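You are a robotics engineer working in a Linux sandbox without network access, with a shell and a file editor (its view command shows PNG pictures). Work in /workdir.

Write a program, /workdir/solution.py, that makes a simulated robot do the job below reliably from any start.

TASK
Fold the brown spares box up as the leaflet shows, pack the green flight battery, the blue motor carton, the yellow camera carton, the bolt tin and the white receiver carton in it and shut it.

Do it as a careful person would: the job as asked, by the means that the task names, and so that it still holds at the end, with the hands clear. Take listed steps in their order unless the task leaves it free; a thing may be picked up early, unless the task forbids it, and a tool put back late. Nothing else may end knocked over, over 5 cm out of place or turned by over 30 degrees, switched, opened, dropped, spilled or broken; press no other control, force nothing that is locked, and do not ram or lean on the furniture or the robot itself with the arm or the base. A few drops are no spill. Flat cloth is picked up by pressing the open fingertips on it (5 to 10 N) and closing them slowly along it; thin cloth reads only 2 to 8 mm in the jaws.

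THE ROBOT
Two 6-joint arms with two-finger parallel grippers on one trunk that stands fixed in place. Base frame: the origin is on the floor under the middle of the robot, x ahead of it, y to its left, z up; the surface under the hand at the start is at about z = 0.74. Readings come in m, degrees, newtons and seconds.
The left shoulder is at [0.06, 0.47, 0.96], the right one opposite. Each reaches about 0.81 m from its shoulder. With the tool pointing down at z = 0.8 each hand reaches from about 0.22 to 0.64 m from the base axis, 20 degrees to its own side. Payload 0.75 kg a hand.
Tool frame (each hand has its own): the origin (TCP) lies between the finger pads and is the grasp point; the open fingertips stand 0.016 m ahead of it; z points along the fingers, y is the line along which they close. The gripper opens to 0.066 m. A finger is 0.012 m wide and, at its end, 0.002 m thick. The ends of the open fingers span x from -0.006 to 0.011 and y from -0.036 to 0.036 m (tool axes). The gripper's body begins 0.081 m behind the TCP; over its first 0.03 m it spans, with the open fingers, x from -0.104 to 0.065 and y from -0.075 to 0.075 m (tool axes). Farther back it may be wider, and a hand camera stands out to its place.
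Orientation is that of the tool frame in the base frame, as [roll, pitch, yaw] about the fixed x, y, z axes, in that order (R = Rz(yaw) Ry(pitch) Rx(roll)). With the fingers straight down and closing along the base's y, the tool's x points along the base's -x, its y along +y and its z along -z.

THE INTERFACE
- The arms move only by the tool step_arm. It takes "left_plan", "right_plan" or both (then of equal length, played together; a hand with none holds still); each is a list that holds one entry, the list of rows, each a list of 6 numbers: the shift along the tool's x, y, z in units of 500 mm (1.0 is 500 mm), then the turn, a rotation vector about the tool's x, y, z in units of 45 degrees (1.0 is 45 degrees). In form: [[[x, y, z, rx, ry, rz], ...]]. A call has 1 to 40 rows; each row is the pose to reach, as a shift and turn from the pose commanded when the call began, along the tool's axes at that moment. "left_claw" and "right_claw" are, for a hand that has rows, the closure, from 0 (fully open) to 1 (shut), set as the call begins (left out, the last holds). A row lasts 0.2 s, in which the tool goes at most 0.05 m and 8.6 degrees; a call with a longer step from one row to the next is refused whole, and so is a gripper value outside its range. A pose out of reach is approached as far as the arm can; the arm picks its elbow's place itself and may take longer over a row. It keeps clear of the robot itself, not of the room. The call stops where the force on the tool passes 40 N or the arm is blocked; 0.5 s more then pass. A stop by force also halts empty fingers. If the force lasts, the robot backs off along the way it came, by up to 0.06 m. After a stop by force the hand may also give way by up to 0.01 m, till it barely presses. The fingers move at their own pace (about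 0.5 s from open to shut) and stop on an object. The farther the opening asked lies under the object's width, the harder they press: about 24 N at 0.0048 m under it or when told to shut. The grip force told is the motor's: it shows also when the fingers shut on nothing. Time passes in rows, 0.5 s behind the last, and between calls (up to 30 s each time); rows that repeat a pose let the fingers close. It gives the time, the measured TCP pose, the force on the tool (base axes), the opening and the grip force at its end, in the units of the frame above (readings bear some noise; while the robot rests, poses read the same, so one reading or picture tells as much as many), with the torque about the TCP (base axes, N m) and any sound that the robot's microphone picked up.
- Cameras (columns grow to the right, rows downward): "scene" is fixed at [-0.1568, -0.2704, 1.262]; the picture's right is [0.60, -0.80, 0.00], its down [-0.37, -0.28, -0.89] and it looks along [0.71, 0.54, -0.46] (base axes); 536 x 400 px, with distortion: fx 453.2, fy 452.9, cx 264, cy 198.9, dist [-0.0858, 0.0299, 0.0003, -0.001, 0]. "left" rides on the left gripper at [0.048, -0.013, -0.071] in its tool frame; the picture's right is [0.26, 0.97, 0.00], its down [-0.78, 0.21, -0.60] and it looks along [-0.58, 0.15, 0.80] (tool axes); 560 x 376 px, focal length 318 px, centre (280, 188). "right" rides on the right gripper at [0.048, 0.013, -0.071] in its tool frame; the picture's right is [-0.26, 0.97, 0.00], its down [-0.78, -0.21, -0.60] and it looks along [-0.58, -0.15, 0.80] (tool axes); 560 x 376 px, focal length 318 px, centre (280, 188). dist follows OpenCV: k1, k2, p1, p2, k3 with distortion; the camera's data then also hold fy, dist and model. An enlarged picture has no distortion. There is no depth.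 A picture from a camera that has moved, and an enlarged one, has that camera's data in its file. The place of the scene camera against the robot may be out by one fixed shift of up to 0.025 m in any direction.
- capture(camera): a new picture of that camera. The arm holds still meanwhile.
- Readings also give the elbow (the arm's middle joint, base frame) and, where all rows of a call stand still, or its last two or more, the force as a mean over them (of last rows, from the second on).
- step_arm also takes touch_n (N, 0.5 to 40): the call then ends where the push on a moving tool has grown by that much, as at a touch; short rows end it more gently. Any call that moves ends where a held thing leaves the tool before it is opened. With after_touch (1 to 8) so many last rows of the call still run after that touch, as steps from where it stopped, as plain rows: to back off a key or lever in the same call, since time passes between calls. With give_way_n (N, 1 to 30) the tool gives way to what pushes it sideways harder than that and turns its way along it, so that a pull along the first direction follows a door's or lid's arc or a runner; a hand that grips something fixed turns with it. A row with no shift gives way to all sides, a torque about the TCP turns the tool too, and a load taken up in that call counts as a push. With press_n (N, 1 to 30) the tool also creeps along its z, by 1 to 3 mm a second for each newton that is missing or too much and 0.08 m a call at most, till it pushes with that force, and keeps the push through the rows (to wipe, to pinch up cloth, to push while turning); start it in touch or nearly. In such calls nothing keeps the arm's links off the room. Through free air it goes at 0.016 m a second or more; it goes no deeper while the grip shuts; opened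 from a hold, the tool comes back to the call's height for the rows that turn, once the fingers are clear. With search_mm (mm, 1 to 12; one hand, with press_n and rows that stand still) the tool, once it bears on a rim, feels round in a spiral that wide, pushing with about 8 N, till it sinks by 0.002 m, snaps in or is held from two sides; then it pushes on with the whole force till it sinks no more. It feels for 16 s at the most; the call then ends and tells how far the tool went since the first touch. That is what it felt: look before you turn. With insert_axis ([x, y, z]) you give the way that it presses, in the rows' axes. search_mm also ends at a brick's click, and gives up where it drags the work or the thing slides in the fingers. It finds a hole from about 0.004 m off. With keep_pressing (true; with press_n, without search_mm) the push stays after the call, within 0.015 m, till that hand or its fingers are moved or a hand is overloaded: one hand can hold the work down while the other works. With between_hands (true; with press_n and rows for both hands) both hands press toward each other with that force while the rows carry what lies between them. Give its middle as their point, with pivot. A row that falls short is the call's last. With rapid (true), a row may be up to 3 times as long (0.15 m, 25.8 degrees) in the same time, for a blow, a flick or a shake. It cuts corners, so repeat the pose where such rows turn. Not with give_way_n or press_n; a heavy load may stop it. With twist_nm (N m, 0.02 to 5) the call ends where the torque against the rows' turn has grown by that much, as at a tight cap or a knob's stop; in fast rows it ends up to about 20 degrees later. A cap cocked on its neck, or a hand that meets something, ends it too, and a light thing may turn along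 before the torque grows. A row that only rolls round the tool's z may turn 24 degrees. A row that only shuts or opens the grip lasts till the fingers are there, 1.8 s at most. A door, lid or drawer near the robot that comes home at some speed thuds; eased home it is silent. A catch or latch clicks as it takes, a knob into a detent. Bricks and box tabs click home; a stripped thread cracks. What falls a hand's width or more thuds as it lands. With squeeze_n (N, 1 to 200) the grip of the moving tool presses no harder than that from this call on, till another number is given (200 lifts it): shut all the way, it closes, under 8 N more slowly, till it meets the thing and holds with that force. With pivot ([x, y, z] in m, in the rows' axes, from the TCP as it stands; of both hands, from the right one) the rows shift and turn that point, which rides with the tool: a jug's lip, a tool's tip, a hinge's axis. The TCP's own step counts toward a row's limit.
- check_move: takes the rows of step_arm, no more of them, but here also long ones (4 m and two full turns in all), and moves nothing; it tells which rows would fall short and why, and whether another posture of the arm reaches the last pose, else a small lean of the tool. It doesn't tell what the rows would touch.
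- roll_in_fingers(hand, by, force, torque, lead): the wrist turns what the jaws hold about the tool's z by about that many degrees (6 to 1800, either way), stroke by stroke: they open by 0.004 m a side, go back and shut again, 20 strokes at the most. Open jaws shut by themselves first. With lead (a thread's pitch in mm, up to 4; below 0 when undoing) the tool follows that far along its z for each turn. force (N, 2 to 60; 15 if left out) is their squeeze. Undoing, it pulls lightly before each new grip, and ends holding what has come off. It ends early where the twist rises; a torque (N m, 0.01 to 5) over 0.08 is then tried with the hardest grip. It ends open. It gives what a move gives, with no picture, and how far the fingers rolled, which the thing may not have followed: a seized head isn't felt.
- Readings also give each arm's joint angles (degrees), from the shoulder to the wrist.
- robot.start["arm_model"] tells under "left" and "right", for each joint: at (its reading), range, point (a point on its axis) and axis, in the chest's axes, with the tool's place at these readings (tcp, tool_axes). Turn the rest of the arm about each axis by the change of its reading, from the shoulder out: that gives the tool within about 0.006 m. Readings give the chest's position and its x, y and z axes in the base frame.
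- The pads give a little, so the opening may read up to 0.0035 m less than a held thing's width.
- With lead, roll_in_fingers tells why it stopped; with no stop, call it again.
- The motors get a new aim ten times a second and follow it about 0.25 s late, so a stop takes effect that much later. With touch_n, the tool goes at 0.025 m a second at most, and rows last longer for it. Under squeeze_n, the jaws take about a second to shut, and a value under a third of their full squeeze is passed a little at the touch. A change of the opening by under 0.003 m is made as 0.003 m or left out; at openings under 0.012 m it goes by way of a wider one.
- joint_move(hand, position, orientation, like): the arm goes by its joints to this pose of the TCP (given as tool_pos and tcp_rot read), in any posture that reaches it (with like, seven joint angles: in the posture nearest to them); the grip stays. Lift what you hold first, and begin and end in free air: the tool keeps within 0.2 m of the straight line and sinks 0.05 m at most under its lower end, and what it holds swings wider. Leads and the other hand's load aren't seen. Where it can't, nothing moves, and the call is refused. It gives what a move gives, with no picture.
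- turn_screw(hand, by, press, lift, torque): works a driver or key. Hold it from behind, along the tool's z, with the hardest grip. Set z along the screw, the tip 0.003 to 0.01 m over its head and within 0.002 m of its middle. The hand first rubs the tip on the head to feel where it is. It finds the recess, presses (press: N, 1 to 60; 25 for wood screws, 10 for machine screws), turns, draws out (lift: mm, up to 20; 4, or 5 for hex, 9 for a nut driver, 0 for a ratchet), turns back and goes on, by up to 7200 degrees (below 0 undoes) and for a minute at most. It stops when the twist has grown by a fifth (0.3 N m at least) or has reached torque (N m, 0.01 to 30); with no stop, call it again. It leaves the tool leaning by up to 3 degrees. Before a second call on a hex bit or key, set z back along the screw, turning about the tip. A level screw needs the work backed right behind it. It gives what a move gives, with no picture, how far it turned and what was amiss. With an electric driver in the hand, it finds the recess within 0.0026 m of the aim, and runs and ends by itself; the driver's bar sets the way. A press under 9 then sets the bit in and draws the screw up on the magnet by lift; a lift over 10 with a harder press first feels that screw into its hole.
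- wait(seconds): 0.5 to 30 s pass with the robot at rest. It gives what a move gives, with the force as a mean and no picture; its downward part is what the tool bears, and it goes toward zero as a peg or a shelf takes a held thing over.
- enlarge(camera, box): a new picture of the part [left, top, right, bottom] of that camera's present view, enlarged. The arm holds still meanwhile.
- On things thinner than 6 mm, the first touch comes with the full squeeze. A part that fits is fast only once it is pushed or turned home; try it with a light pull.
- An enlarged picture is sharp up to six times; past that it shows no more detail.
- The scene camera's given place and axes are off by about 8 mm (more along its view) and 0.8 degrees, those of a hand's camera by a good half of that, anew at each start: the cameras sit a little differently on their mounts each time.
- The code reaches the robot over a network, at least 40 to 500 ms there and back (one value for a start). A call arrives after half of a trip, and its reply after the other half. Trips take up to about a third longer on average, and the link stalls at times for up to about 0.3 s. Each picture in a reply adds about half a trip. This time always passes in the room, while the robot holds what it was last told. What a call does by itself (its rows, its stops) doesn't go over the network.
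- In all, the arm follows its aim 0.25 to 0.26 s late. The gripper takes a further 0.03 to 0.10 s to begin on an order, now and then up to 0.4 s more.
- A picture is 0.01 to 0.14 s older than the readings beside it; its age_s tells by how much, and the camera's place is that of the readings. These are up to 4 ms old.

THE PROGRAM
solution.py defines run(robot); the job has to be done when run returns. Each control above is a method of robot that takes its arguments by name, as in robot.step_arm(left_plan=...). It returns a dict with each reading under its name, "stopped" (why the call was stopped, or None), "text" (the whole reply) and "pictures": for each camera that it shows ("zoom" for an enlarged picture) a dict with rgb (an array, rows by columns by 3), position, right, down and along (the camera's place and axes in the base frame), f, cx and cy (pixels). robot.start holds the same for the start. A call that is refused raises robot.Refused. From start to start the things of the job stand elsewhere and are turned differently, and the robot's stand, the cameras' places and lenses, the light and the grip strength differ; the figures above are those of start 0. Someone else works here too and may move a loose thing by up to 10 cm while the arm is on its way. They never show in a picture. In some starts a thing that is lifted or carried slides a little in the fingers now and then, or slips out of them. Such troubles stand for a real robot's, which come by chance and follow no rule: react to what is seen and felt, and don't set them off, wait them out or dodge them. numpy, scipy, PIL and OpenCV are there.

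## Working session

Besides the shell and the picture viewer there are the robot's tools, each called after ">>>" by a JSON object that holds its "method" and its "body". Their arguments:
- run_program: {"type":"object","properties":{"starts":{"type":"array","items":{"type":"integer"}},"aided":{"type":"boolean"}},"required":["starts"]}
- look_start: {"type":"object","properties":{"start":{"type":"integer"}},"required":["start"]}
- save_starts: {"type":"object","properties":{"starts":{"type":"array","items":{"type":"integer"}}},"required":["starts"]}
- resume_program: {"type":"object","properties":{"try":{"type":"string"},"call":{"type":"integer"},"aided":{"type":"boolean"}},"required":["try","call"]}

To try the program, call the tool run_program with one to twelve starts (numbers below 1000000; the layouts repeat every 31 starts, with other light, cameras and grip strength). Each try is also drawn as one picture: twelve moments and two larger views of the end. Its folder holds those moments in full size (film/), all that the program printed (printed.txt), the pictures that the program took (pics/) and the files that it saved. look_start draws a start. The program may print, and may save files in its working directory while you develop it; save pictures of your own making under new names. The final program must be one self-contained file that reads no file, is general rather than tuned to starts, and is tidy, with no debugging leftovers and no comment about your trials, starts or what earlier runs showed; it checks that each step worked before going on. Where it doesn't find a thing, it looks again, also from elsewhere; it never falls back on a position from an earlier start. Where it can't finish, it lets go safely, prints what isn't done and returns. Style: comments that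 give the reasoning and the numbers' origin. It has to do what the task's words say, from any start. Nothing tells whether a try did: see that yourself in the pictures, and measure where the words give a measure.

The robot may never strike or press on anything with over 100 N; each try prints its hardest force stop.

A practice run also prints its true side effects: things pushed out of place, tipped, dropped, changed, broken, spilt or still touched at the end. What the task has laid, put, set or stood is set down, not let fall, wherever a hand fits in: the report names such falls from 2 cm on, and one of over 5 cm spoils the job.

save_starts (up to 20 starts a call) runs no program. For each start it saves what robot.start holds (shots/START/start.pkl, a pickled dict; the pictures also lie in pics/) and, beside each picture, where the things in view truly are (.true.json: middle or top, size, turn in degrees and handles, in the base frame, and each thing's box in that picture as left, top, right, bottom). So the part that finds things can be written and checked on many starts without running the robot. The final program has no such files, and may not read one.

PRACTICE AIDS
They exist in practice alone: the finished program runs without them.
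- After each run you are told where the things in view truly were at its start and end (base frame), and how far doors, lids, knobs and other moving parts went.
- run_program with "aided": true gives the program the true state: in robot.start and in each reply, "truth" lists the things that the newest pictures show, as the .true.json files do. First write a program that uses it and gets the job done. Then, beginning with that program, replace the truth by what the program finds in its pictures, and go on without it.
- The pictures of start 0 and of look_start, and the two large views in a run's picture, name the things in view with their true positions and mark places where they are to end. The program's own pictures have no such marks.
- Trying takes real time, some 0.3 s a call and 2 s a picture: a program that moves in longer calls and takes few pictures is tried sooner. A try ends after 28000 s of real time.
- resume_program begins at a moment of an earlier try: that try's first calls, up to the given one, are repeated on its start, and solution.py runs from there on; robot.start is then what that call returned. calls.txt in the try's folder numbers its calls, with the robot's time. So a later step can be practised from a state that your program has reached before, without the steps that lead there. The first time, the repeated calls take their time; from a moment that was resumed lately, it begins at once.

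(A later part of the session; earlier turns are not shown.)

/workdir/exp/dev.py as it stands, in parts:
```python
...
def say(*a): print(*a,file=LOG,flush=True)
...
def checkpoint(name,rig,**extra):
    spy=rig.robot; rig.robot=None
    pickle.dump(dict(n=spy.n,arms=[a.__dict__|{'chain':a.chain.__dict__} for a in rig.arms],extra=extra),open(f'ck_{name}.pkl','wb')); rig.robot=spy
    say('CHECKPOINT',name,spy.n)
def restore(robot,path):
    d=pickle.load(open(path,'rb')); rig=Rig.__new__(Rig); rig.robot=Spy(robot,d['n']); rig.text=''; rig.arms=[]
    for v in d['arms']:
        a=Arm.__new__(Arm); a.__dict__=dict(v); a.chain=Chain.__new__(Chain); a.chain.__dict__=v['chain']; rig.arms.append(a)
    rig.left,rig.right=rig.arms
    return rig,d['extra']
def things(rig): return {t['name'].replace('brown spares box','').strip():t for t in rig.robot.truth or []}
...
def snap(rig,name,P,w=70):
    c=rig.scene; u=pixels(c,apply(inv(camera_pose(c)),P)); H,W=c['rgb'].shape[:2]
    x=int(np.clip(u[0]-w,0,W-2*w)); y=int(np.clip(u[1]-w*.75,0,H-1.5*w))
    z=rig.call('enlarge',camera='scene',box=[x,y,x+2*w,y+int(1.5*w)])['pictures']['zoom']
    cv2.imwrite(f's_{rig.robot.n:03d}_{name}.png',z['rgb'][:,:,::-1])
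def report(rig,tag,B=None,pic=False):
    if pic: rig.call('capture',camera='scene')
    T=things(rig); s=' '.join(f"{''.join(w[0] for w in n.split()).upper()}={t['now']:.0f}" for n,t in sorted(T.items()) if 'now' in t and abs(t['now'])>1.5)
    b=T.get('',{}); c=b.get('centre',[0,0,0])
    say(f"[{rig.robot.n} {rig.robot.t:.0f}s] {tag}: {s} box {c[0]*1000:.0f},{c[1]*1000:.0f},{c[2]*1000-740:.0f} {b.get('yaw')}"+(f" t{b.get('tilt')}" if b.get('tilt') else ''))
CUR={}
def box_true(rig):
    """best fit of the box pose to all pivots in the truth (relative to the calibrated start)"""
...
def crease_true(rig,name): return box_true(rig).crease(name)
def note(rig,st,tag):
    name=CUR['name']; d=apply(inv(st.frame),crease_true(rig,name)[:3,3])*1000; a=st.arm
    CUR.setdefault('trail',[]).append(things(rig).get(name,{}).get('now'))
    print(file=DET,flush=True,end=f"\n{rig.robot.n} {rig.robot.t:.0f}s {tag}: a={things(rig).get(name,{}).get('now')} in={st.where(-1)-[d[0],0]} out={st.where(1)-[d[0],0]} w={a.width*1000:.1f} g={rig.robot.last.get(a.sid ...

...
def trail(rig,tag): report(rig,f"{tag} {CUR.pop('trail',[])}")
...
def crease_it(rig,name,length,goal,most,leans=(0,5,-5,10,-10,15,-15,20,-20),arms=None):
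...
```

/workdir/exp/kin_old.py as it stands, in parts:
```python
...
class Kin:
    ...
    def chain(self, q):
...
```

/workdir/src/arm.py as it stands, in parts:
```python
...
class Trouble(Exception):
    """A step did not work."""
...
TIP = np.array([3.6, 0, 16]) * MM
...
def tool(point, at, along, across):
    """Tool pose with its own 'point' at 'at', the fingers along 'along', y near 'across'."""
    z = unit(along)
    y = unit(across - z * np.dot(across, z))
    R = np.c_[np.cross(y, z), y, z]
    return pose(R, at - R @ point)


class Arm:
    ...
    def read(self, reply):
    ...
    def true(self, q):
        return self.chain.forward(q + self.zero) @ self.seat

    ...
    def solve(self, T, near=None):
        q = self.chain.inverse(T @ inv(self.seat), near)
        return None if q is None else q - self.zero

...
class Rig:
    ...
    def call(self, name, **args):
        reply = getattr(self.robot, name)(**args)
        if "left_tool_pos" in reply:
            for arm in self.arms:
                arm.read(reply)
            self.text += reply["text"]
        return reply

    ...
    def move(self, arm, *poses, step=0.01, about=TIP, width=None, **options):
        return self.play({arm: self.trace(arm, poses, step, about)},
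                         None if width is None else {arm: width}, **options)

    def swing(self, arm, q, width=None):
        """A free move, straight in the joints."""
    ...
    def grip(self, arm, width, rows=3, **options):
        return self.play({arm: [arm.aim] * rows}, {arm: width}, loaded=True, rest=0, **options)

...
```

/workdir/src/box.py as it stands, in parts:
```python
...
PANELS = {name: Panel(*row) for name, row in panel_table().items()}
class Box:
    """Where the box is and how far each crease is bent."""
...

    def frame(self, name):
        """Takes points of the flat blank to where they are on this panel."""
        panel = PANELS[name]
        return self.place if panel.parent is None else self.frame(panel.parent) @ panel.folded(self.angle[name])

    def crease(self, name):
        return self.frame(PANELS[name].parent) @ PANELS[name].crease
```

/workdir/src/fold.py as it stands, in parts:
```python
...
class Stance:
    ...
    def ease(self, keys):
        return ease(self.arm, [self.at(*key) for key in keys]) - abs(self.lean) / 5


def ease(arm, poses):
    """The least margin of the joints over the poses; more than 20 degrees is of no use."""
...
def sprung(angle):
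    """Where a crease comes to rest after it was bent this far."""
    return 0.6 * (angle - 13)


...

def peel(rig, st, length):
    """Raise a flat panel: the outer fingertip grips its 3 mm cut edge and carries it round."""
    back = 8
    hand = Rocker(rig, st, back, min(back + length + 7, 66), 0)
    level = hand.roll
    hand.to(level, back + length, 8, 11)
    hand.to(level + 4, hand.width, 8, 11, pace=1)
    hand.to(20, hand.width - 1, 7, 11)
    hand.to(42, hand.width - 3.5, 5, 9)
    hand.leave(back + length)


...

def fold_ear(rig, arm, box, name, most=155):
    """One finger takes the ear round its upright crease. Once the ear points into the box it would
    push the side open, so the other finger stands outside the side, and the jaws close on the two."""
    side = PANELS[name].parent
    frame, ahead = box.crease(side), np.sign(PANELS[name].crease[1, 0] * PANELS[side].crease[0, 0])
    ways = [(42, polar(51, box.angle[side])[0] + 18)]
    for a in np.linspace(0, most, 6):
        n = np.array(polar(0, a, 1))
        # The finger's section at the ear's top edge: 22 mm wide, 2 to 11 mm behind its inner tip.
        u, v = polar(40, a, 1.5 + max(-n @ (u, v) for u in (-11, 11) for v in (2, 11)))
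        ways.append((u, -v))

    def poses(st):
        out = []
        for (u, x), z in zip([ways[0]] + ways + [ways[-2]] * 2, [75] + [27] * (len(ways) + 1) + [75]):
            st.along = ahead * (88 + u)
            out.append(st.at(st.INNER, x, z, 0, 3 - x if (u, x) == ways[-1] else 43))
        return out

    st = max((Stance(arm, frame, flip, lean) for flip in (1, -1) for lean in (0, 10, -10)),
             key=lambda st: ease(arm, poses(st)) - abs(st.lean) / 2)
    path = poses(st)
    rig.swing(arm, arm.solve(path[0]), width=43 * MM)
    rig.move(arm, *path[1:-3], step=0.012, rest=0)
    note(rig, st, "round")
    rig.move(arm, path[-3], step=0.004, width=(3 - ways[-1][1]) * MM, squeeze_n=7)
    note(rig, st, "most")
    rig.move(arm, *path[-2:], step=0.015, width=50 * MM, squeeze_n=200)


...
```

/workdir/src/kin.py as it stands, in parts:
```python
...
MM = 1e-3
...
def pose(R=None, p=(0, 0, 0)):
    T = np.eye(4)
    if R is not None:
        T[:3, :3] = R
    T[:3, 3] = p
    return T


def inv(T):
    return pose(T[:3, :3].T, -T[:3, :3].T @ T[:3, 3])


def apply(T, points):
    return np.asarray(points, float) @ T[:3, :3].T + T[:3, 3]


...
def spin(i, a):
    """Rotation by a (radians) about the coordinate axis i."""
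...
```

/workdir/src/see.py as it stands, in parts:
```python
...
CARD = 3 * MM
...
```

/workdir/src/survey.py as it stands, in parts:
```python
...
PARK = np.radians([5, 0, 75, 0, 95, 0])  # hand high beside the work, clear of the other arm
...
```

```bash
cd /workdir && cat src/see.py src/survey.py exp/dev.py exp/e21.py exp/off.py
```

```text
from arm import *
# ---------------------------------------------------------------- pictures

def pixels(shot, points):
    """Columns and rows of points given in the camera's axes."""
    z = np.maximum(points[..., 2], 1e-3)
    x, y = points[..., 0] / z, points[..., 1] / z
    if "dist" in shot:
        k1, k2, p1, p2, k3 = shot["dist"]
        r2 = np.minimum(x * x + y * y, 1.5)
        s = 1 + k1 * r2 + k2 * r2 ** 2 + k3 * r2 ** 3
        x, y = x * s + 2 * p1 * x * y + p2 * (r2 + 2 * x * x), y * s + p1 * (r2 + 2 * y * y) + 2 * p2 * x * y
    return np.stack([shot["f"] * x + shot["cx"], shot.get("fy", shot["f"]) * y + shot["cy"]], -1) - 0.5


def sample(image, uv):
    uv = uv.astype(np.float32)
    return cv2.remap(image, uv[..., 0], uv[..., 1], cv2.INTER_LINEAR, borderMode=cv2.BORDER_REPLICATE)


def in_view(shot, uv, rim=3):
    h, w = shot["rgb"].shape[:2]
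    return (uv[..., 0] > rim) & (uv[..., 0] < w - 1 - rim) & (uv[..., 1] > rim) & (uv[..., 1] < h - 1 - rim)


def layers(shot):
    """Brightness and brownness. Card is far redder than blue under any lamp; the table, the
    walls and the robot are grey. The 60 keeps the grain of dark places down."""
    if "light" not in shot:
        rgb = shot["rgb"].astype(np.float32)
        shot["light"] = rgb.sum(2)
        shot["brown"] = (rgb[..., 0] - rgb[..., 2]) / (shot["light"] + 60)
    return shot["light"], shot["brown"]


def normals(shot, view, points, along, outward):
    """Pixels of edge points and the edges' normals in the picture, pointing outward."""
    uv = pixels(shot, apply(view, points))
    t = pixels(shot, apply(view, points + along * MM)) - uv
    n = np.c_[t[:, 1], -t[:, 0]] / (np.linalg.norm(t, axis=1)[:, None] + 1e-9)
    out = pixels(shot, apply(view, points + outward * MM)) - uv
    return uv, n * np.sign((n * out).sum(1))[:, None]


def steepest_fall(image, uv, n, reach):
    """Where, within 'reach' pixels along each normal, the image falls most over 3 pixels."""
    k = np.arange(-reach - 2, reach + 2.1, 0.5)
    lines = uv[:, None] + k[None, :, None] * n[:, None]
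    side = np.c_[n[:, 1], -n[:, 0]][:, None]
    values = sum(sample(image, lines + side * d) for d in (-1.5, 0, 1.5)) / 3
    fall = cv2.GaussianBlur(values[:, :-6] - values[:, 6:], (5, 1), 0)
    i, r = fall[:, 1:-1].argmax(1) + 1, np.arange(len(uv))
    a, b, c = fall[r, i - 1], fall[r, i], fall[r, i + 1]
    offset = k[i + 3] + np.clip(0.25 * (a - c) / np.minimum(a - 2 * b + c, -1e-6), -0.5, 0.5)
    return uv + offset[:, None] * n, b


class Edges:
    """Points of a model's edges and where a picture shows them."""

    def __init__(self, shot, points, n, hits, keep):
        self.shot, self.points, self.n, self.hits = shot, points[keep], n[keep], hits[keep]

    def misfit(self, view):
        return ((pixels(self.shot, apply(view, self.points)) - self.hits) * self.n).sum(1)


def finger_edges(shot, view, reach):
    """The outline of the two open fingertips, dark against what lies behind."""
    points, along, outward = [], [], []
    for k in (-1, 1):
        for a, b, out in (((9.0, 35.2, 14), (13.0, 43.8, -6), (1, 0, 0)),
                          ((7.1, 33, 16), (0.1, 33, 16), (0, -1, 0)),
                          ((-2.1, 33.2, 14), (-10.2, 35.4, -9), (0, -1, 0))):
            a, b, out = np.multiply([a, b, out], [1, k, 1])
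            points += list(np.linspace(a, b, 8) * MM)
            along += [unit(b - a)] * 8
            outward += [out] * 8
    points = np.array(points)
    uv, n = normals(shot, view, points, np.array(along), np.array(outward, float))
    hits, rise = steepest_fall(-layers(shot)[0], uv, n, reach)
    return Edges(shot, points, n, hits, rise > 50)


# Half the outline of the flat blank (mm), from a rectified picture of it. Origin: the middle of
# the floor panel, on the table; y runs toward the lid.
HALF = np.array([(36, -200), (38, -203), (69, -203), (71, -200), (90.8, -200), (94.3, -144), (100.3, -144),
                 (100.3, -148), (136.5, -148), (146, -128), (146, -89.2), (148, -89.2), (148, 89.2),
                 (146, 89.2), (146, 128), (136.5, 148), (100.3, 148), (93, 149.6), (101, 151.3), (109.5, 157),
                 (118, 167.5), (127, 182), (135, 197.5), (135, 293), (93, 309.6), (92.7, 316.7), (87, 317),
                 (76, 359.6)]) * MM
OUTLINE = np.vstack([HALF, HALF[::-1] * [-1, 1]])
CARD = 3 * MM


def rim_points(polygon, step=6 * MM):
    """Points along the sides of a polygon (counter-clockwise), with the sides' directions."""
    points, along = [], []
    for a, b in zip(polygon, np.roll(polygon, -1, 0)):
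        length = np.linalg.norm(b - a)
        if length > 8 * MM:
            n = int(length / step)
            points += list(a + (np.arange(n)[:, None] + 0.5) / n * (b - a))
            along += [(b - a) / length] * n
    return np.pad(points, ((0, 0), (0, 1))), np.pad(along, ((0, 0), (0, 1)))


def card_edges(shot, view, points, along, outward, reach):
    """Where card gives way to something grey that is not a dark finger in front of it."""
    light, brown = layers(shot)
    uv, n = normals(shot, view, points, along, outward)
    hits, fall = steepest_fall(brown, uv, n, reach)
    inner, outer = sample(light, hits[:, None] + np.array([-3, 3])[:, None] * n[:, None]).T
    keep = (fall > 0.05) & in_view(shot, hits) & (outer > 0.45 * inner) & (apply(view, points)[:, 2] > 0.03)
    return Edges(shot, points, n, hits, keep)


def blank_edges(shot, view, reach):
    points, along = rim_points(OUTLINE)
    outward = np.cross(along, Z)
    # Where the cut face is in view, the outline is its lower edge.
    points[:, 2] = np.where(((inv(view)[:3, 3] - points) * outward).sum(1) > 0, 0, CARD)
    return card_edges(shot, view, points, along, outward, reach)


def fit_view(find, shot, view, reaches, doubt=(0.05, 0.1)):
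    """Refine the pose of a model in the camera's axes, in ever narrower searches. 'doubt' is
    how far (m, radians) it may go for the cost of one pixel."""
    for reach in reaches:
        edges = find(shot, view, reach)
        x = least_squares(lambda x: np.r_[edges.misfit(nudge(x) @ view), x / np.repeat(doubt, 3)],
                          np.zeros(6), loss="cauchy", f_scale=max(0.4, reach / 8), x_scale=0.01, max_nfev=25).x
        view = nudge(x) @ view
    return view, find(shot, view, reaches[-1])


def on_table(x, y, heading, height):
    return pose(spin(2, heading), (x, y, height))


def calibrate(shots, blank):
    """Find each arm's zero errors and camera seat, and the blank's place, from pictures
    {arm: [shot]} that show the flat blank beyond the open fingers. Returns the blank's pose
    and the median misfit in pixels."""
    seen = {}
    for arm, series in shots.items():
        bright = dict(series[0], rgb=np.percentile([s["rgb"] for s in series], 75, axis=0))
        bright.pop("light", None)
        starts = [pose(p=(x, y, 0)) @ inv(arm.mount) for x in (-0.006, 0.006) for y in (-0.006, 0.006)]
        fits = [fit_view(finger_edges, bright, v, (20, 10, 5, 2), (0.01, 0.003)) for v in starts]
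        tips = max(fits, key=lambda f: (np.abs(f[1].misfit(f[0])) < 0.7).sum())[1]
        views = []
        for shot in series:
            view, edges = fit_view(blank_edges, shot, inv(arm.true(shot["q"]) @ arm.mount) @ blank, (30, 20, 10, 5, 3))
            if (np.abs(edges.misfit(view)) < 0.7).sum() > 50:
                views.append(edges)
        seen[arm] = tips, views
    # The spreads are those of the robot's data sheet: wrist zeros 2 degrees, camera seat 4 mm and
    # 0.4 degrees. A picture's own pose may be off by 0.7 mm and 0.12 degrees (play in the gears).
    spread = np.r_[np.radians([0.6, 0.6, 0.6, 2, 2, 2]), [4 * MM] * 3, np.radians([0.45] * 3), [1 * MM] * 3]
    play = np.r_[[0.7 * MM] * 3, np.radians([0.12] * 3)]
    base = np.r_[blank[:2, 3], np.arctan2(blank[1, 0], blank[0, 0]), blank[2, 3]]

    def whitened(edges, view):
        """The edges' own best view and the matrix that weighs a step from it."""
        fit = least_squares(lambda x: edges.misfit(nudge(x) @ view), np.zeros(6), loss="cauchy", f_scale=0.4, x_scale=0.01)
        info = fit.jac.T @ fit.jac / 0.6 ** 2 + np.eye(6)
        return nudge(fit.x) @ view, np.linalg.cholesky(np.linalg.inv(np.linalg.inv(info) + np.diag(play ** 2))).T

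    measured = {arm: [(e.shot["q"], *whitened(e, inv(arm.true(e.shot["q"]) @ arm.mount) @ blank)) for e in views]
                for arm, (_, views) in seen.items()}

    def unpack(x):
        for i, arm in enumerate(seen):
            v = x[4 + 15 * i:19 + 15 * i] * spread
            arm.zero, arm.seat = v[:6], pose(p=v[12:])
            arm.mount = pose(p=v[6:9]) @ arm.told_mount @ nudge(np.r_[0, 0, 0, v[9:12]])
        return on_table(*(base + x[:4] * [0.03, 0.03, 0.1, 0.002]))

    def misfit(x):
        B, out = unpack(x), [x]
        for arm, (tips, _) in seen.items():
            out.append(tips.misfit(inv(arm.mount)) / 1.0)
            for q, view, weight in measured[arm]:
                D = inv(arm.true(q) @ arm.mount) @ B @ inv(view)
                out.append(weight @ np.r_[D[:3, 3], rotvec(D[:3, :3])])
        return np.concatenate(out)

    fit = least_squares(misfit, np.zeros(4 + 15 * len(seen)), loss="soft_l1", f_scale=2)
    return unpack(fit.x), {arm: len(m) for arm, m in measured.items()}, np.sqrt(np.mean(fit.fun ** 2))
from see import *
# ---------------------------------------------------------------- looking round

PARK = np.radians([5, 0, 75, 0, 95, 0])  # hand high beside the work, clear of the other arm


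def viewpoint(arm, eye, target, right):
    """The tool pose that puts the hand's camera at 'eye', looking at 'target'."""
    z = unit(target - eye)
    x = unit(right - z * np.dot(right, z))
    return pose(np.c_[x, np.cross(z, x), z], eye) @ inv(arm.mount)


def survey_poses(arm, blank, count=7):
    """Views of the blank that lie far apart in the joints, so that each zero error shows."""
    rng, found = np.random.default_rng(0), []
    rim = apply(blank, rim_points(OUTLINE)[0])
    for _ in range(1500):
        target = apply(blank, [0, rng.uniform(-0.05, 0.22), 0])
        eye = target + rng.uniform([-0.2, -0.35, 0.2], [0.1, 0.35, 0.34])
        T = viewpoint(arm, eye, target, rot(Z, rng.uniform(0, 360)) @ X)
        q = arm.solve(T)
        if (arm.margin(q) > 8 and abs(q[3]) < 1.2 and T[2, 2] < -0.55 and T[2, 3] > blank[2, 3] + 0.13
                and 0.29 < T[0, 3] < 0.52 and apply(T, [-0.11, 0, -0.1])[0] < 0.6):
            p = apply(inv(T @ arm.mount), rim)
            # The fingers hide the picture's lower corners.
            clear = (p[:, 2] > 0) & (np.abs(p[:, 0]) < 0.8 * p[:, 2]) & (np.abs(p[:, 1]) < 0.55 * p[:, 2])
            clear &= (p[:, 1] < -0.2 * p[:, 2]) | (np.abs(p[:, 0]) < 0.35 * p[:, 2])
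            found.append((clear.sum(), q))
    found = [q for _, q in sorted(found, key=lambda f: -f[0])[:max(2 * count, len(found) // 2)]]
    chosen = found[:1]
    while len(chosen) < min(count, len(found)):
        chosen.append(max(found, key=lambda q: min(np.linalg.norm((q - c) * [2, 2, 1, 1.5, 1.5, 0.7]) for c in chosen)))
    return sorted(chosen, key=lambda q: q[5])


def survey(rig, blank):
    shots = {}
    for arm in rig.arms:
        rig.jump(arm, PARK)
    for arm in rig.arms:
        shots[arm] = []
        for q in survey_poses(arm, blank):
            rig.swing(arm, q)
            shots[arm].append(rig.look(arm))
        rig.swing(arm, PARK)
    return calibrate(shots, blank)
from survey import *
import pickle, sys, time
np.set_printoptions(precision=1,suppress=True,linewidth=200)
LOG=open('log.txt','w')
def say(*a): print(*a,file=LOG,flush=True)
class Spy:
    def __init__(s,robot,n=0): s.r=robot; s.n=n; s.start=robot.start; s.Refused=robot.Refused; s.last=robot.start; s.t=0; s.truth=robot.start.get('truth')
    def __getattr__(s,name):
        def f(**k):
            s.n+=1; r=getattr(s.r,name)(**k); s.last=r; s.t=r.get('time',s.t); s.truth=r.get('truth',s.truth)
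            if r.get('stopped'): say('   STOP',s.n,r['stopped'][11:70])
            for l in r['text'].split('\n'):
                if any(w in l for w in ('sound','click','thud','heard','short','slid')): say('   TXT',s.n,l[:200])
            return r
        return f
def checkpoint(name,rig,**extra):
    spy=rig.robot; rig.robot=None
    pickle.dump(dict(n=spy.n,arms=[a.__dict__|{'chain':a.chain.__dict__} for a in rig.arms],extra=extra),open(f'ck_{name}.pkl','wb')); rig.robot=spy
    say('CHECKPOINT',name,spy.n)
def restore(robot,path):
    d=pickle.load(open(path,'rb')); rig=Rig.__new__(Rig); rig.robot=Spy(robot,d['n']); rig.text=''; rig.arms=[]
    for v in d['arms']:
        a=Arm.__new__(Arm); a.__dict__=dict(v); a.chain=Chain.__new__(Chain); a.chain.__dict__=v['chain']; rig.arms.append(a)
    rig.left,rig.right=rig.arms
    return rig,d['extra']
def things(rig): return {t['name'].replace('brown spares box','').strip():t for t in rig.robot.truth or []}
def true_box(rig):
    b=things(rig)['']; return on_table(*b['centre'][:2],np.radians(b['yaw']),0.74)
def snap(rig,name,P,w=70):
    c=rig.scene; u=pixels(c,apply(inv(camera_pose(c)),P)); H,W=c['rgb'].shape[:2]
    x=int(np.clip(u[0]-w,0,W-2*w)); y=int(np.clip(u[1]-w*.75,0,H-1.5*w))
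    z=rig.call('enlarge',camera='scene',box=[x,y,x+2*w,y+int(1.5*w)])['pictures']['zoom']
    cv2.imwrite(f's_{rig.robot.n:03d}_{name}.png',z['rgb'][:,:,::-1])
def report(rig,tag,B=None,pic=False):
    if pic: rig.call('capture',camera='scene')
    T=things(rig); s=' '.join(f"{''.join(w[0] for w in n.split()).upper()}={t['now']:.0f}" for n,t in sorted(T.items()) if 'now' in t and abs(t['now'])>1.5)
    b=T.get('',{}); c=b.get('centre',[0,0,0])
    say(f"[{rig.robot.n} {rig.robot.t:.0f}s] {tag}: {s} box {c[0]*1000:.0f},{c[1]*1000:.0f},{c[2]*1000-740:.0f} {b.get('yaw')}"+(f" t{b.get('tilt')}" if b.get('tilt') else ''))
CUR={}
def box_true(rig):
    """best fit of the box pose to all pivots in the truth (relative to the calibrated start)"""
    T=things(rig); ang={k:v['now'] for k,v in T.items() if k in PANELS and 'now' in v}; b=T['']
    B=on_table(*b['centre'][:2],np.radians(b['yaw']),0.74); pts=[(np.zeros(3),np.array(b['centre']))]
    for k,v in T.items():
        if k in PANELS and 'pivot' in v and k in PIV:
            p=PANELS[k].parent
            if p=='floor' or all(a in ang and abs(ang[a])<3 for a in ([p] if p!='lid' else ['lid','back wall'])): pts.append((np.array(PIV[k])*MM,np.array(v['pivot'])))
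    f=lambda x: np.r_[np.concatenate([(apply(on_table(*x,0.74),np.r_[p[:2],0])-q)[:2] for p,q in pts]),(x[2]-np.radians(b['yaw']))*.05]
    x=least_squares(f,[*b['centre'][:2],np.radians(b['yaw'])]).x
    return Box(CUR.get('corr',np.eye(4))@on_table(*x,0.74),ang)
PIV={'right side':(96.5,0),'left side':(-96.5,0),'back wall':(0,91.5),'front wall':(0,-91.5),'lid':(0,142.5),'lid flap':(0,315.5),'right lid wing':(92,229),'left lid wing':(-92,229),'wall top':(0,-142.6)}
def crease_true(rig,name): return box_true(rig).crease(name)
def note(rig,st,tag):
    name=CUR['name']; d=apply(inv(st.frame),crease_true(rig,name)[:3,3])*1000; a=st.arm
    CUR.setdefault('trail',[]).append(things(rig).get(name,{}).get('now'))
    print(file=DET,flush=True,end=f"\n{rig.robot.n} {rig.robot.t:.0f}s {tag}: a={things(rig).get(name,{}).get('now')} in={st.where(-1)-[d[0],0]} out={st.where(1)-[d[0],0]} w={a.width*1000:.1f} g={rig.robot.last.get(a.side+'_grip_force')} F={(st.frame[:3,:3].T@a.force)[::2].round()} mv={d[0]:.0f}")

DET=open('detail.txt','w')
def trail(rig,tag): report(rig,f"{tag} {CUR.pop('trail',[])}")
KEYS=[(-1,-10,0,0,66),(-1,-10,0,44,50),(-1,-10,70,0,66)]
def crease_it(rig,name,length,goal,most,leans=(0,5,-5,10,-10,15,-15,20,-20),arms=None):
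    CUR['name']=name; rig.call('capture',camera='scene')
    st,e=best_stance(arms or [rig.left],crease_true(rig,name),KEYS,leans=leans); say('==',name,st.flip,st.lean,round(e)); L=st.arm
    rig.swing(L,L.solve(st.at(-1,-10,90,0,66)),width=OPEN); rig.look(L); fails=0
    for i in range(5):
        st.frame=crease_true(rig,name); a=things(rig)[name]['now']
        if a>goal: break
        try:
            if a<5: peel(rig,st,length)
            else: bend(rig,st,length,a,most if a>62 else min(most,136))
        except Stopped:
            note(rig,st,'stopped'); rig.grip(L,OPEN,rows=1,squeeze_n=200); rig.move(L,shifted(L.now,Z*.03))
        rig.look(L); trail(rig,name); fails+=things(rig)[name]['now']<a+5
        if fails>1: raise SystemExit
    rig.move(L,st.at(-1,-10,90,0,66))
from dev import *
def run(robot):
    rig,x=restore(robot,'/workdir/runs/026_start6/ck_cal.pkl'); CUR['corr']=x['corr']; rig.scene=x['scene']; L,R=rig.arms
    crease_it(rig,'left side',51.5,64,135)
    crease_it(rig,'right side',51.5,64,135); checkpoint('r',rig,**x)
    rig.swing(L,PARK); rig.call('capture',camera='scene')
    pin(rig,R,apply(box_true(rig).place,[0,.335,.002])); say('pin',R.force,R.now[:3,2])
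    for name in ('right front ear','left front ear'):
        CUR['name']=name; rig.call('capture',camera='scene')
        fold_ear(rig,L,box_true(rig),name,155); rig.call('capture',camera='scene'); trail(rig,name)
    rig.swing(L,PARK); checkpoint('e',rig,**x); snap(rig,'ears',box_true(rig).place[:3,3],70)
# offline helpers
import sys,json,pickle,glob
sys.path[:0]=['/workdir/src']
from survey import *
np.set_printoptions(precision=1,suppress=True,linewidth=200)
def load_shot(png):
    s=json.load(open(png.replace('.png','.json'))); s['rgb']=cv2.imread(png)[:,:,::-1].copy(); return s
def load_arms(path):
    d=pickle.load(open(path,'rb')); out=[]
    for v in d['arms']:
        a=Arm.__new__(Arm); a.__dict__=dict(v); a.chain=Chain.__new__(Chain); a.chain.__dict__=v['chain']; out.append(a)
    return out,d['extra']
def posed(arm,s):
    s['q']=arm.chain.inverse(camera_pose(s)@inv(arm.told_mount)); s['pose']=arm.true(s['q'])@arm.mount; return s
```

```bash
cd /workdir && ls runs/039_start6 runs/039_start6/film; cat runs/039_start6/log.txt; tail -20 runs/039_start6/detail.txt; ls start0 start0/pics; nproc; free -g
```

```text
runs/039_start6:
calls.txt
ck_r.pkl
detail.txt
film
film.png
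log.txt
pics
printed.txt
solution.py

runs/039_start6/film:
00_84s.png
01_88s.png
02_100s.png
03_113s.png
04_127s.png
05_143s.png
06_167s.png
07_187s.png
08_208s.png
09_225s.png
10_237s.png
11_238s.png
== left side 1 20 12
[51 113s] left side [0.1, 0.5, 4.9, 26.4, 45.3, 19.6, 19.6, 19.6]: LS=20 box 449,378,1 167.0
[61 126s] left side [19.6, 20.3, 49.4, 77.8, 66.9, 37.3, 37.3]: LS=37 box 445,379,1 167.0
[74 146s] left side [37.3, 43.1, 70.6, 101.9, 117.4, 133.8, 133.2, 102.2, 73.6, 73.6]: LS=74 box 445,379,2 167.0
== right side 1 15 17
[93 175s] right side [0.1, 0.4, 5.3, 26.9, 52.6, 21.8, 21.8, 21.8]: LS=74 RS=22 box 447,378,1 167.0
[104 191s] right side [21.8, 22.1, 51.6, 79.7, 55.7, 38.5, 38.5, 38.5]: LS=73 RS=38 box 459,374,1 166.0
[117 209s] right side [38.5, 44.6, 72.3, 104.2, 120.6, 134.3, 133.0, 100.7, 72.4, 72.4]: LS=73 RS=72 box 462,373,1 166.0
CHECKPOINT r 118
pin [-2.8 -6.1 24.3] [ 0.3  0.4 -0.9]
[130 237s] right front ear [4.0, 4.0]: RFE=4 RS=72 box 494,365,2 161.0
96 180s down 0.0: a=21.8 in=[-14.2   0.3] out=[50.2  0.2] w=64.4 g=0.0 F=[ 3. 28.] mv=-0
97 181s 0/62: a=22.1 in=[-14.2   0.1] out=[47.4  0.2] w=61.6 g=5.7 F=[17. 25.] mv=-0
98 183s 22/60: a=51.6 in=[-14.2   1.1] out=[38.7 22.1] w=56.9 g=1.9 F=[15. 22.] mv=-0
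99 185s 44/55: a=79.7 in=[-14.8   1.3] out=[21.9 35.7] w=50.3 g=0.1 F=[13. 19.] mv=-1
100 187s 40/50: a=55.7 in=[-0.1  1.9] out=[37.  33.7] w=48.8 g=0.0 F=[-9.  9.] mv=-12
101 188s 8/63: a=38.5 in=[0.6 0.8] out=[61.4 10.2] w=61.6 g=0.0 F=[-5. 10.] mv=-13
102 190s 7/66: a=38.5 in=[0.5 0.8] out=[64.6  9.2] w=64.7 g=0.1 F=[-6. 10.] mv=-13
103 191s left: a=38.5 in=[-2.3 13.7] out=[63.6 13.9] w=65.9 g=0.1 F=[-9. -5.] mv=-13
107 196s down 0.0: a=38.5 in=[-21.3   0.1] out=[43.4  0.2] w=64.7 g=0.1 F=[10. 26.] mv=-1
108 197s 0/62: a=44.6 in=[-21.5   0.1] out=[35.4 -0.1] w=56.9 g=1.3 F=[ 8. 21.] mv=-1
109 199s 22/56: a=72.3 in=[-21.9   1. ] out=[26.1 19.7] w=51.5 g=0.1 F=[13. 22.] mv=-1
110 201s 44/44: a=104.2 in=[-22.2   1.4] out=[ 6.3 28. ] w=39.0 g=0.1 F=[12. 21.] mv=-1
111 202s 44/27: a=120.6 in=[-21.6   1.6] out=[-3.8 18.7] w=24.6 g=0.1 F=[11. 24.] mv=-1
112 204s 44/16: a=134.3 in=[-20.3   1.4] out=[-9.7 11.8] w=14.8 g=0.0 F=[12. 25.] mv=-1
113 206s 40/15: a=133.0 in=[-20.    1.8] out=[-8.7 11.4] w=14.8 g=0.8 F=[-8. 11.] mv=-1
114 207s 24/29: a=100.7 in=[-20.    1.4] out=[ 6.  13.1] w=28.5 g=0.1 F=[-10.   8.] mv=-4
115 208s 8/48: a=72.4 in=[-19.6   0.8] out=[29.   7.6] w=49.1 g=1.4 F=[-13.   4.] mv=-6
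116 209s left: a=72.4 in=[-10.5  13.2] out=[37.9 13.5] w=48.4 g=0.0 F=[-9. -6.] mv=-3
127 233s round: a=4.0 in=[ 5.8 27.3] out=[48.7 27.6] w=42.9 g=0.0 F=[-7. -4.] mv=-43
128 235s most: a=4.0 in=[15.2 26.9] out=[38.2 26.9] w=23.0 g=0.2 F=[-7. -7.] mv=-36start0:
pics

start0/pics:
000_left.json
000_left.png
000_right.json
000_right.png
000_scene.json
000_scene.png
2
               total        used        free      shared  buff/cache   available
Mem:               3           0           3           0           0           3
Swap:              0           0           0
```

View /workdir/runs/039_start6/film.png

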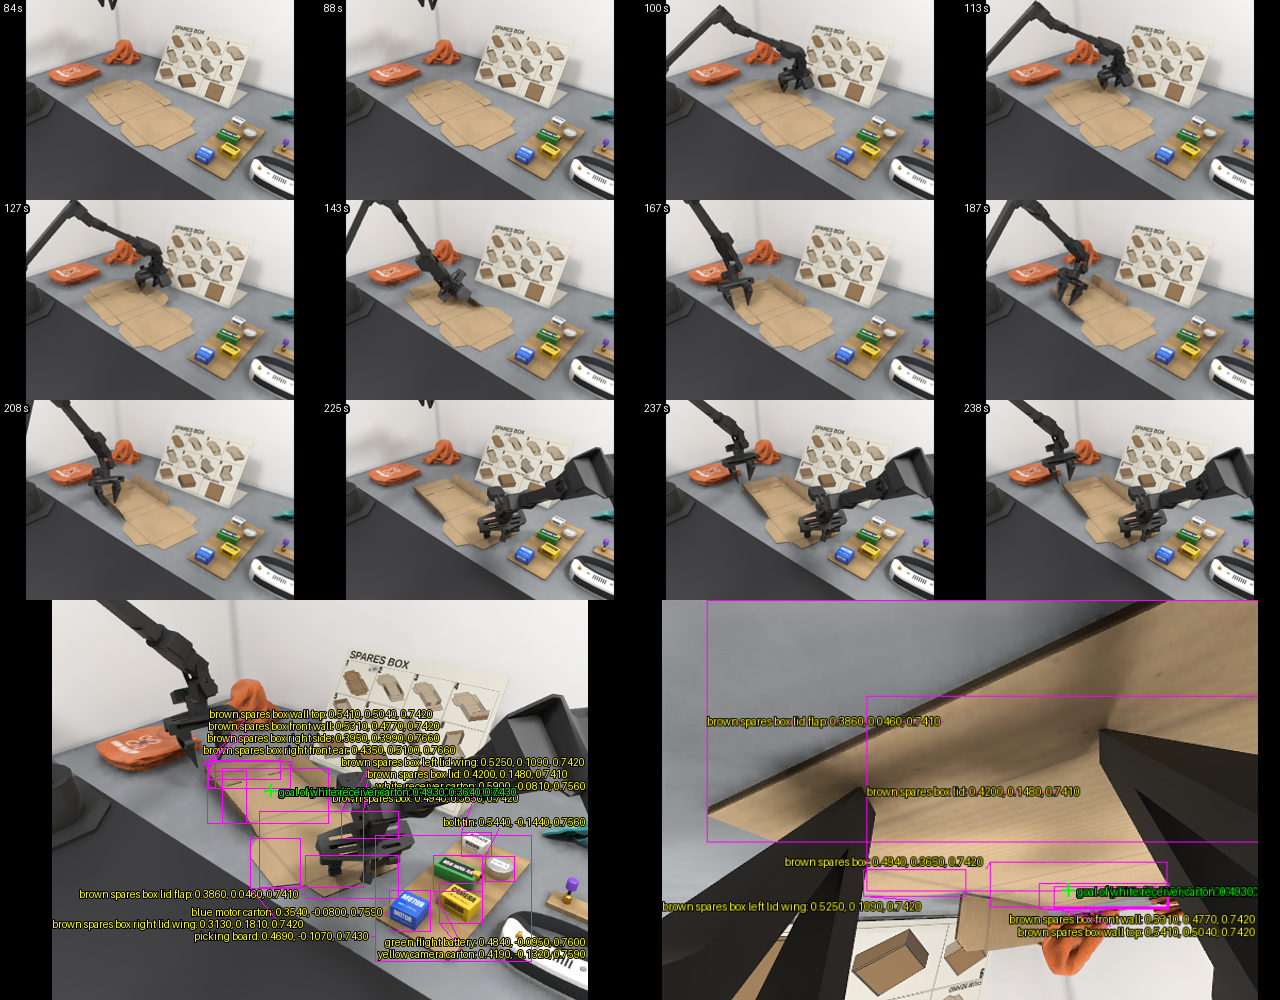

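```bash
cd /workdir && python3 -c "
import json
d=json.load(open('shots/6/pics/000_scene.true.json'))
for t in (d if isinstance(d,list) else d.get('things',d)):
    print(json.dumps(t)[:600])
" | head -40
```

```text
{"name": "brown spares box", "centre": [0.454, 0.377, 0.741], "size": [0.193, 0.183, 0.003], "yaw": 167.0, "tilt": 0, "foot_top_z": [0.74, 0.743], "box": [145, 172, 261, 232]}
{"name": "green flight battery", "centre": [0.484, -0.095, 0.76], "size": [0.075, 0.034, 0.029], "yaw": -89.0, "tilt": 0, "foot_top_z": [0.746, 0.775], "box": [381, 255, 430, 291]}
{"name": "brown spares box inside", "top": [0.454, 0.375, 0.743], "size": [0.166, 0.146], "yaw": 167.0}
{"name": "blue motor carton", "centre": [0.354, -0.08, 0.759], "size": [0.044, 0.044, 0.027], "yaw": -88.0, "tilt": 0, "foot_top_z": [0.746, 0.773], "box": [337, 290, 378, 331]}
{"name": "yellow camera carton", "centre": [0.419, -0.132, 0.759], "size": [0.05, 0.036, 0.026], "yaw": -97.0, "tilt": 0, "foot_top_z": [0.746, 0.772], "box": [387, 283, 430, 323]}
{"name": "bolt tin", "centre": [0.544, -0.144, 0.756], "size": [0.045, 0.044, 0.02], "yaw": -92.0, "tilt": 0, "foot_top_z": [0.746, 0.766], "box": [433, 256, 462, 281]}
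{"name": "white receiver carton", "centre": [0.59, -0.081, 0.756], "size": [0.042, 0.03, 0.02], "yaw": -98.0, "tilt": 0, "foot_top_z": [0.746, 0.766], "box": [409, 232, 439, 256]}
{"name": "picking board", "centre": [0.469, -0.107, 0.743], "size": [0.13, 0.3, 0.006], "yaw": -92.0, "tilt": 0, "foot_top_z": [0.74, 0.746], "box": [323, 235, 479, 361]}
{"name": "brown spares box back wall", "centre": [0.428, 0.263, 0.741], "moves": "turns", "axis": [-0.97, 0.23, 0.0], "pivot": [0.433, 0.288, 0.741], "now": -0.0, "shut_open": [90.0, 0.0], "box": [182, 202, 276, 245]}
{"name": "video goggles", "centre": [0.414, -0.29, 0.766], "size": [0.172, 0.119, 0.052], "yaw": -90.0, "tilt": 0, "foot_top_z": [0.74, 0.792], "box": [445, 310, 540, 403]}
{"name": "brown spares box lid flap", "centre": [0.378, 0.049, 0.741], "handles": [[0.375, 0.036, 0.741]], "moves": "turns", "axis": [-0.97, 0.23, 0.0], "pivot": [0.383, 0.07, 0.741], "now": 0.0, "shut_open": [90.0, 0.0], "box": [250, 252, 340, 302]}
{"name": "brown spares box lid", "centre": [0.402, 0.154, 0.741], "moves": "turns", "axis": [-0.97, 0.23, 0.0], "pivot": [0.422, 0.238, 0.741], "now": 0.0, "shut_open": [90.0, 0.0], "box": [196, 212, 331, 292]}
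{"name": "brown spares box right back ear", "centre": [0.309, 0.291, 0.741], "handles": [[0.308, 0.269, 0.741]], "moves": "turns", "axis": [-0.97, 0.23, 0.0], "pivot": [0.315, 0.319, 0.741], "now": 0.0, "shut_open": [90.0, 0.0], "box": [159, 231, 195, 252]}
{"name": "brown spares box left back ear", "centre": [0.547, 0.236, 0.741], "handles": [[0.532, 0.217, 0.741]], "moves": "turns", "axis": [-0.97, 0.23, 0.0], "pivot": [0.554, 0.263, 0.741], "now": 0.0, "shut_open": [90.0, 0.0], "box": [262, 195, 291, 213]}
{"name": "brown spares box right lid wing", "centre": [0.293, 0.176, 0.741], "handles": [[0.275, 0.168, 0.741]], "moves": "turns", "axis": [0.23, 0.97, 0.0], "pivot": [0.313, 0.174, 0.741], "now": 0.0, "shut_open": [90.0, 0.0], "box": [190, 244, 245, 294]}
{"name": "brown spares box left lid wing", "centre": [0.511, 0.125, 0.741], "handles": [[0.523, 0.11, 0.741]], "moves": "turns", "axis": [-0.23, -0.97, 0.0], "pivot": [0.492, 0.133, 0.741], "now": 0.0, "shut_open": [90.0, 0.0], "box": [276, 212, 338, 250]}
```

```bash
cd /workdir && python3 - <<'E'
import re
s=open('src/fold.py').read()
i=s.index('def fold_ear'); j=s.index('def note')
s=s[:i]+'''def holding(box, name, point, toward, flip, lean):
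    """The tool pose that pinches this point of a panel (mm on the flat blank), with the fingers
    pointing 'toward' along the panel and leaning in its plane."""
    along = spin(2, np.radians(lean)) @ np.r_[toward, 0.0]
    return box.frame(name) @ tool(TIP, np.r_[np.array(point) * MM, CARD / 2], along, flip * Z)


def fold_ear(rig, arm, box, name, most=160):
    """A push on an ear only slides the light blank, so the jaws take the ear and turn it."""
    side = PANELS[name].parent
    sx, sy = np.sign(PANELS[name].crease[:2, 3])
    start = box.angle[name]

    def poses(flip, lean):
        def at(ear, wall, height=130):
            return holding(box.bent({name: ear, side: wall}), name, (sx * height, sy * 128), (-sx, 0), flip, lean)
        turn = [at(a, 84) for a in np.linspace(start, most, 12)]
        back = [at(a, 84) for a in np.linspace(most, sprung(most), 6)]
        return [at(start, 80, 175), at(start, 78)], turn + back + [at(sprung(most), 78)], [at(sprung(most), 80, 175)]

    score, flip, lean = max((ease(arm, sum(poses(f, a), [])) - abs(a) / 3, f, a) for f in (1, -1) for a in (0, 10, -10, 20, -20))
    if score < -5:
        raise Trouble(f"the {name} is out of reach")
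    down, turn, up = poses(flip, lean)
    rig.swing(arm, arm.solve(down[0]), width=30 * MM)
    rig.move(arm, down[1], step=0.015, rest=0)
    rig.grip(arm, 0, squeeze_n=10)
    note(rig, arm, f"held {score:.0f} {flip} {lean}")
    rig.move(arm, *turn[:12], step=0.016)
    note(rig, arm, "most")
    rig.move(arm, *turn[12:], step=0.016)
    note(rig, arm, "back")
    rig.grip(arm, 24 * MM, rows=1, squeeze_n=200)
    rig.move(arm, *up, step=0.02, rest=0)


'''+s[j:]
open('src/fold.py','w').write(s)
s=open('src/box.py').read()
s=s.replace('''    def frame(self, name):''','''    def bent(self, angles):
        return Box(self.place, self.angle | angles)

    def frame(self, name):''')
open('src/box.py','w').write(s)
s=open('exp/dev.py').read()
s=s.replace('''def note(rig,st,tag):
''','''def note(rig,st,tag):
    if isinstance(st,Arm):
        report(rig,f"   {tag} w={st.width*1000:.1f} F={st.force.round()} tip={apply(inv(box_true(rig).place)@st.now,TIP)*1000}"); return
''')
open('exp/dev.py','w').write(s)
E
cat > exp/e22.py <<'E'
from dev import *
def run(robot):
    rig,x=restore(robot,'/workdir/runs/039_start6/ck_r.pkl'); CUR['corr']=x['corr']; rig.scene=x['scene']; L,R=rig.arms
    say(np.degrees(L.chain.limits).tolist())
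    for name in ('right front ear','left front ear'):
        CUR['name']=name; rig.swing(L,PARK); rig.call('capture',camera='scene')
        fold_ear(rig,L,box_true(rig),name,160); rig.call('capture',camera='scene'); trail(rig,name)
    rig.swing(L,PARK); checkpoint('e',rig,**x); snap(rig,'ears',box_true(rig).place[:3,3],70)
E
./b exp/e22.py
```

```text
(no output)
```

>>> {"method": "resume_program", "body": {"try": "039_start6", "call": 118, "aided": true}}

```text
start 6: the program ran to its end; ended at 268 s after 22 calls; force stops 0; side effects: none; picture: runs/040_start6/film.png
truly, at the start (base frame, m): brown spares box middle [0.454, 0.377, 0.741], turned 167.0 degrees; green flight battery middle [0.484, -0.095, 0.76], turned -89.0 degrees; brown spares box inside top [0.454, 0.375, 0.743], turned 167.0 degrees; blue motor carton middle [0.354, -0.08, 0.759], turned -88.0 degrees; yellow camera carton middle [0.419, -0.132, 0.759], turned -97.0 degrees; bolt tin middle [0.544, -0.144, 0.756], turned -92.0 degrees; white receiver carton middle [0.59, -0.081, 0.756], turned -98.0 degrees; picking board middle [0.469, -0.107, 0.743], turned -92.0 degrees; brown spares box back wall middle [0.428, 0.263, 0.741], turned to -0.0 degrees (shut 90.0, open 0.0); video goggles middle [0.414, -0.29, 0.766], turned -90.0 degrees; brown spares box lid flap middle [0.378, 0.049, 0.741], turned to 0.0 degrees (shut 90.0, open 0.0); brown spares box lid middle [0.402, 0.154, 0.741], turned to 0.0 degrees (shut 90.0, open 0.0); brown spares box right back ear middle [0.309, 0.291, 0.741], turned to 0.0 degrees (shut 90.0, open 0.0); brown spares box left back ear middle [0.547, 0.236, 0.741], turned to 0.0 degrees (shut 90.0, open 0.0); brown spares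 box right lid wing middle [0.293, 0.176, 0.741], turned to 0.0 degrees (shut 90.0, open 0.0); brown spares box left lid wing middle [0.511, 0.125, 0.741], turned to 0.0 degrees (shut 90.0, open 0.0)
truly, at the end (base frame, m): brown spares box middle [0.472, 0.348, 0.742], turned 174.0 degrees; green flight battery middle [0.484, -0.095, 0.76], turned -89.0 degrees; brown spares box inside top [0.471, 0.346, 0.743], turned 174.0 degrees; blue motor carton middle [0.354, -0.08, 0.759], turned -88.0 degrees; yellow camera carton middle [0.419, -0.132, 0.759], turned -97.0 degrees; bolt tin middle [0.544, -0.144, 0.756], turned -92.0 degrees; white receiver carton middle [0.59, -0.081, 0.756], turned -98.0 degrees; brown spares box right front ear middle [0.405, 0.448, 0.775], turned to 81.7 degrees (shut 90.0, open 0.0); brown spares box left front ear middle [0.557, 0.434, 0.774], turned to 78.0 degrees (shut 90.0, open 0.0); brown spares box right side middle [0.368, 0.358, 0.766], turned to 72.4 degrees (shut 90.0, open 0.0); brown spares box front wall middle [0.484, 0.464, 0.742], turned to 0.7 degrees (shut 90.0, open 0.0); purple antenna middle [0.539, -0.32, 0.773], turned -90.0 degrees; brown spares box wall top middle [0.487, 0.493, 0.742], turned to -0.0 degrees (shut 90.0, open 0.0); brown spares box left side middle [0.575, 0.337, 0.766], turned to 73.8 degrees (shut 90.0, open 0.0); brown spares box inner wall middle [0.49, 0.521, 0.742], turned to -0.0 degrees (shut 90.0, open 0.0); black tray middle [0.439, -0.518, 0.757], turned -90.0 degrees
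truly, parts that move: brown spares box back wall turns from 90 (shut) to 0 (open) degrees: -0 at the start, -0.3 to 0.9 on the way, -0 at the end; brown spares box lid flap turns from 90 (shut) to 0 (open) degrees: 0 at the start, 0 to 0 on the way, 0 at the end; brown spares box lid turns from 90 (shut) to 0 (open) degrees: 0 at the start, 0 to 0 on the way, 0 at the end; brown spares box right back ear turns from 90 (shut) to 0 (open) degrees: 0 at the start, -0.4 to 0.3 on the way, -0.4 at the end; brown spares box left back ear turns from 90 (shut) to 0 (open) degrees: 0 at the start, -1.3 to 0.1 on the way, -1.1 at the end; brown spares box right lid wing turns from 90 (shut) to 0 (open) degrees: 0 at the start, 0 to 0.1 on the way, 0.1 at the end; brown spares box left lid wing turns from 90 (shut) to 0 (open) degrees: 0 at the start, 0 to 0.1 on the way, 0.1 at the end; brown spares box front wall turns from 90 (shut) to 0 (open) degrees: -0 at the start, -0 to 0.9 on the way, 0.7 at the end
```

```bash
cd /workdir && W=230 ./l 1 700
```

```text
runs/040_start6
[[-175.0, 175.0], [-104.0, 70.0], [2.0, 178.0], [-175.0, 175.0], [-105.00000000000001, 126.0], [-175.0, 175.0]]
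[123 224s] held 17 -1 -10 w=2.3 F=[-0. 2. 6.] tip=[ 107.6 -128. 32. ]: LS=73 RS=77 box 464,372,2 166.0
[124 231s] most w=2.3 F=[10. -0. -5.] tip=[ 83.2 -48.1 35.8]: LS=73 RFE=156 RS=84 box 456,373,1 163.0
[125 236s] back w=2.3 F=[12. -0. -4.] tip=[ 63.7 -90.7 41.4]: LS=73 RFE=85 RS=79 box 456,370,2 163.0
[128 238s] right front ear []: LS=73 RFE=82 RS=73 box 456,370,2 163.0
[133 250s] held 9 -1 0 w=2.3 F=[-5. -0. 3.] tip=[-103.3 -128.4 28.9]: LS=77 RFE=82 RS=72 box 455,370,2 164.0
[134 258s] most w=2.3 F=[-11. 2. 3.] tip=[-76. -52.5 34.8]: LFE=149 LS=86 RFE=82 RS=72 box 472,349,3 174.0 t1
[135 262s] back w=2.3 F=[-17. 1. 2.] tip=[-62. -96.5 40. ]: LFE=78 LS=78 RFE=82 RS=72 box 472,348,2 174.0 t1
[138 265s] left front ear []: LFE=78 LS=74 RFE=82 RS=72 box 472,348,2 174.0
CHECKPOINT e 139
```

```bash
cd /workdir
python3 - <<'E'
s=open('src/fold.py').read()
s=s.replace('''def peel(rig, st, length):
    """Raise a flat panel: the outer fingertip grips its 3 mm cut edge and carries it round."""
    back = 8
''','''def peel(rig, st, length):
    """Raise a flat panel: the outer fingertip grips its 3 mm cut edge and carries it round."""
    back = min(8, 59.5 - length)
''')
open('src/fold.py','w').write(s)
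s=open('exp/dev.py').read()
s=s.replace('''def crease_true(rig,name): return box_true(rig).crease(name)''','''def crease_true(rig,name):
    B=Box(box_true(rig).place)
    return B.crease(name)@pose(p=(-.003,0,0)) if name=='inner wall' else B.crease(name)
def ang(rig,name):
    T=things(rig); return round(sum(T.get(n,{}).get('now',np.nan) for n in ([name] if name!='inner wall' else [name,'wall top'])),1)''')
s=s.replace("append(things(rig).get(name,{}).get('now'))","append(ang(rig,name))").replace("a={things(rig).get(name,{}).get('now')}","a={ang(rig,name)}")
s=s.replace("a=things(rig)[name]['now']\n","a=ang(rig,name)\n").replace("fails+=things(rig)[name]['now']<a+5","fails+=ang(rig,name)<a+5")
open('exp/dev.py','w').write(s)
E
cat > exp/e23.py <<'E'
from dev import *
def run(robot):
    rig,x=restore(robot,'/workdir/runs/040_start6/ck_e.pkl'); CUR['corr']=x['corr']; rig.scene=x['scene']; L,R=rig.arms
    crease_it(rig,'inner wall',54,52,135)
    rig.swing(L,PARK); checkpoint('i',rig,**x); snap(rig,'ears',box_true(rig).place[:3,3],70)
E
./b exp/e23.py
```

```text
(no output)
```

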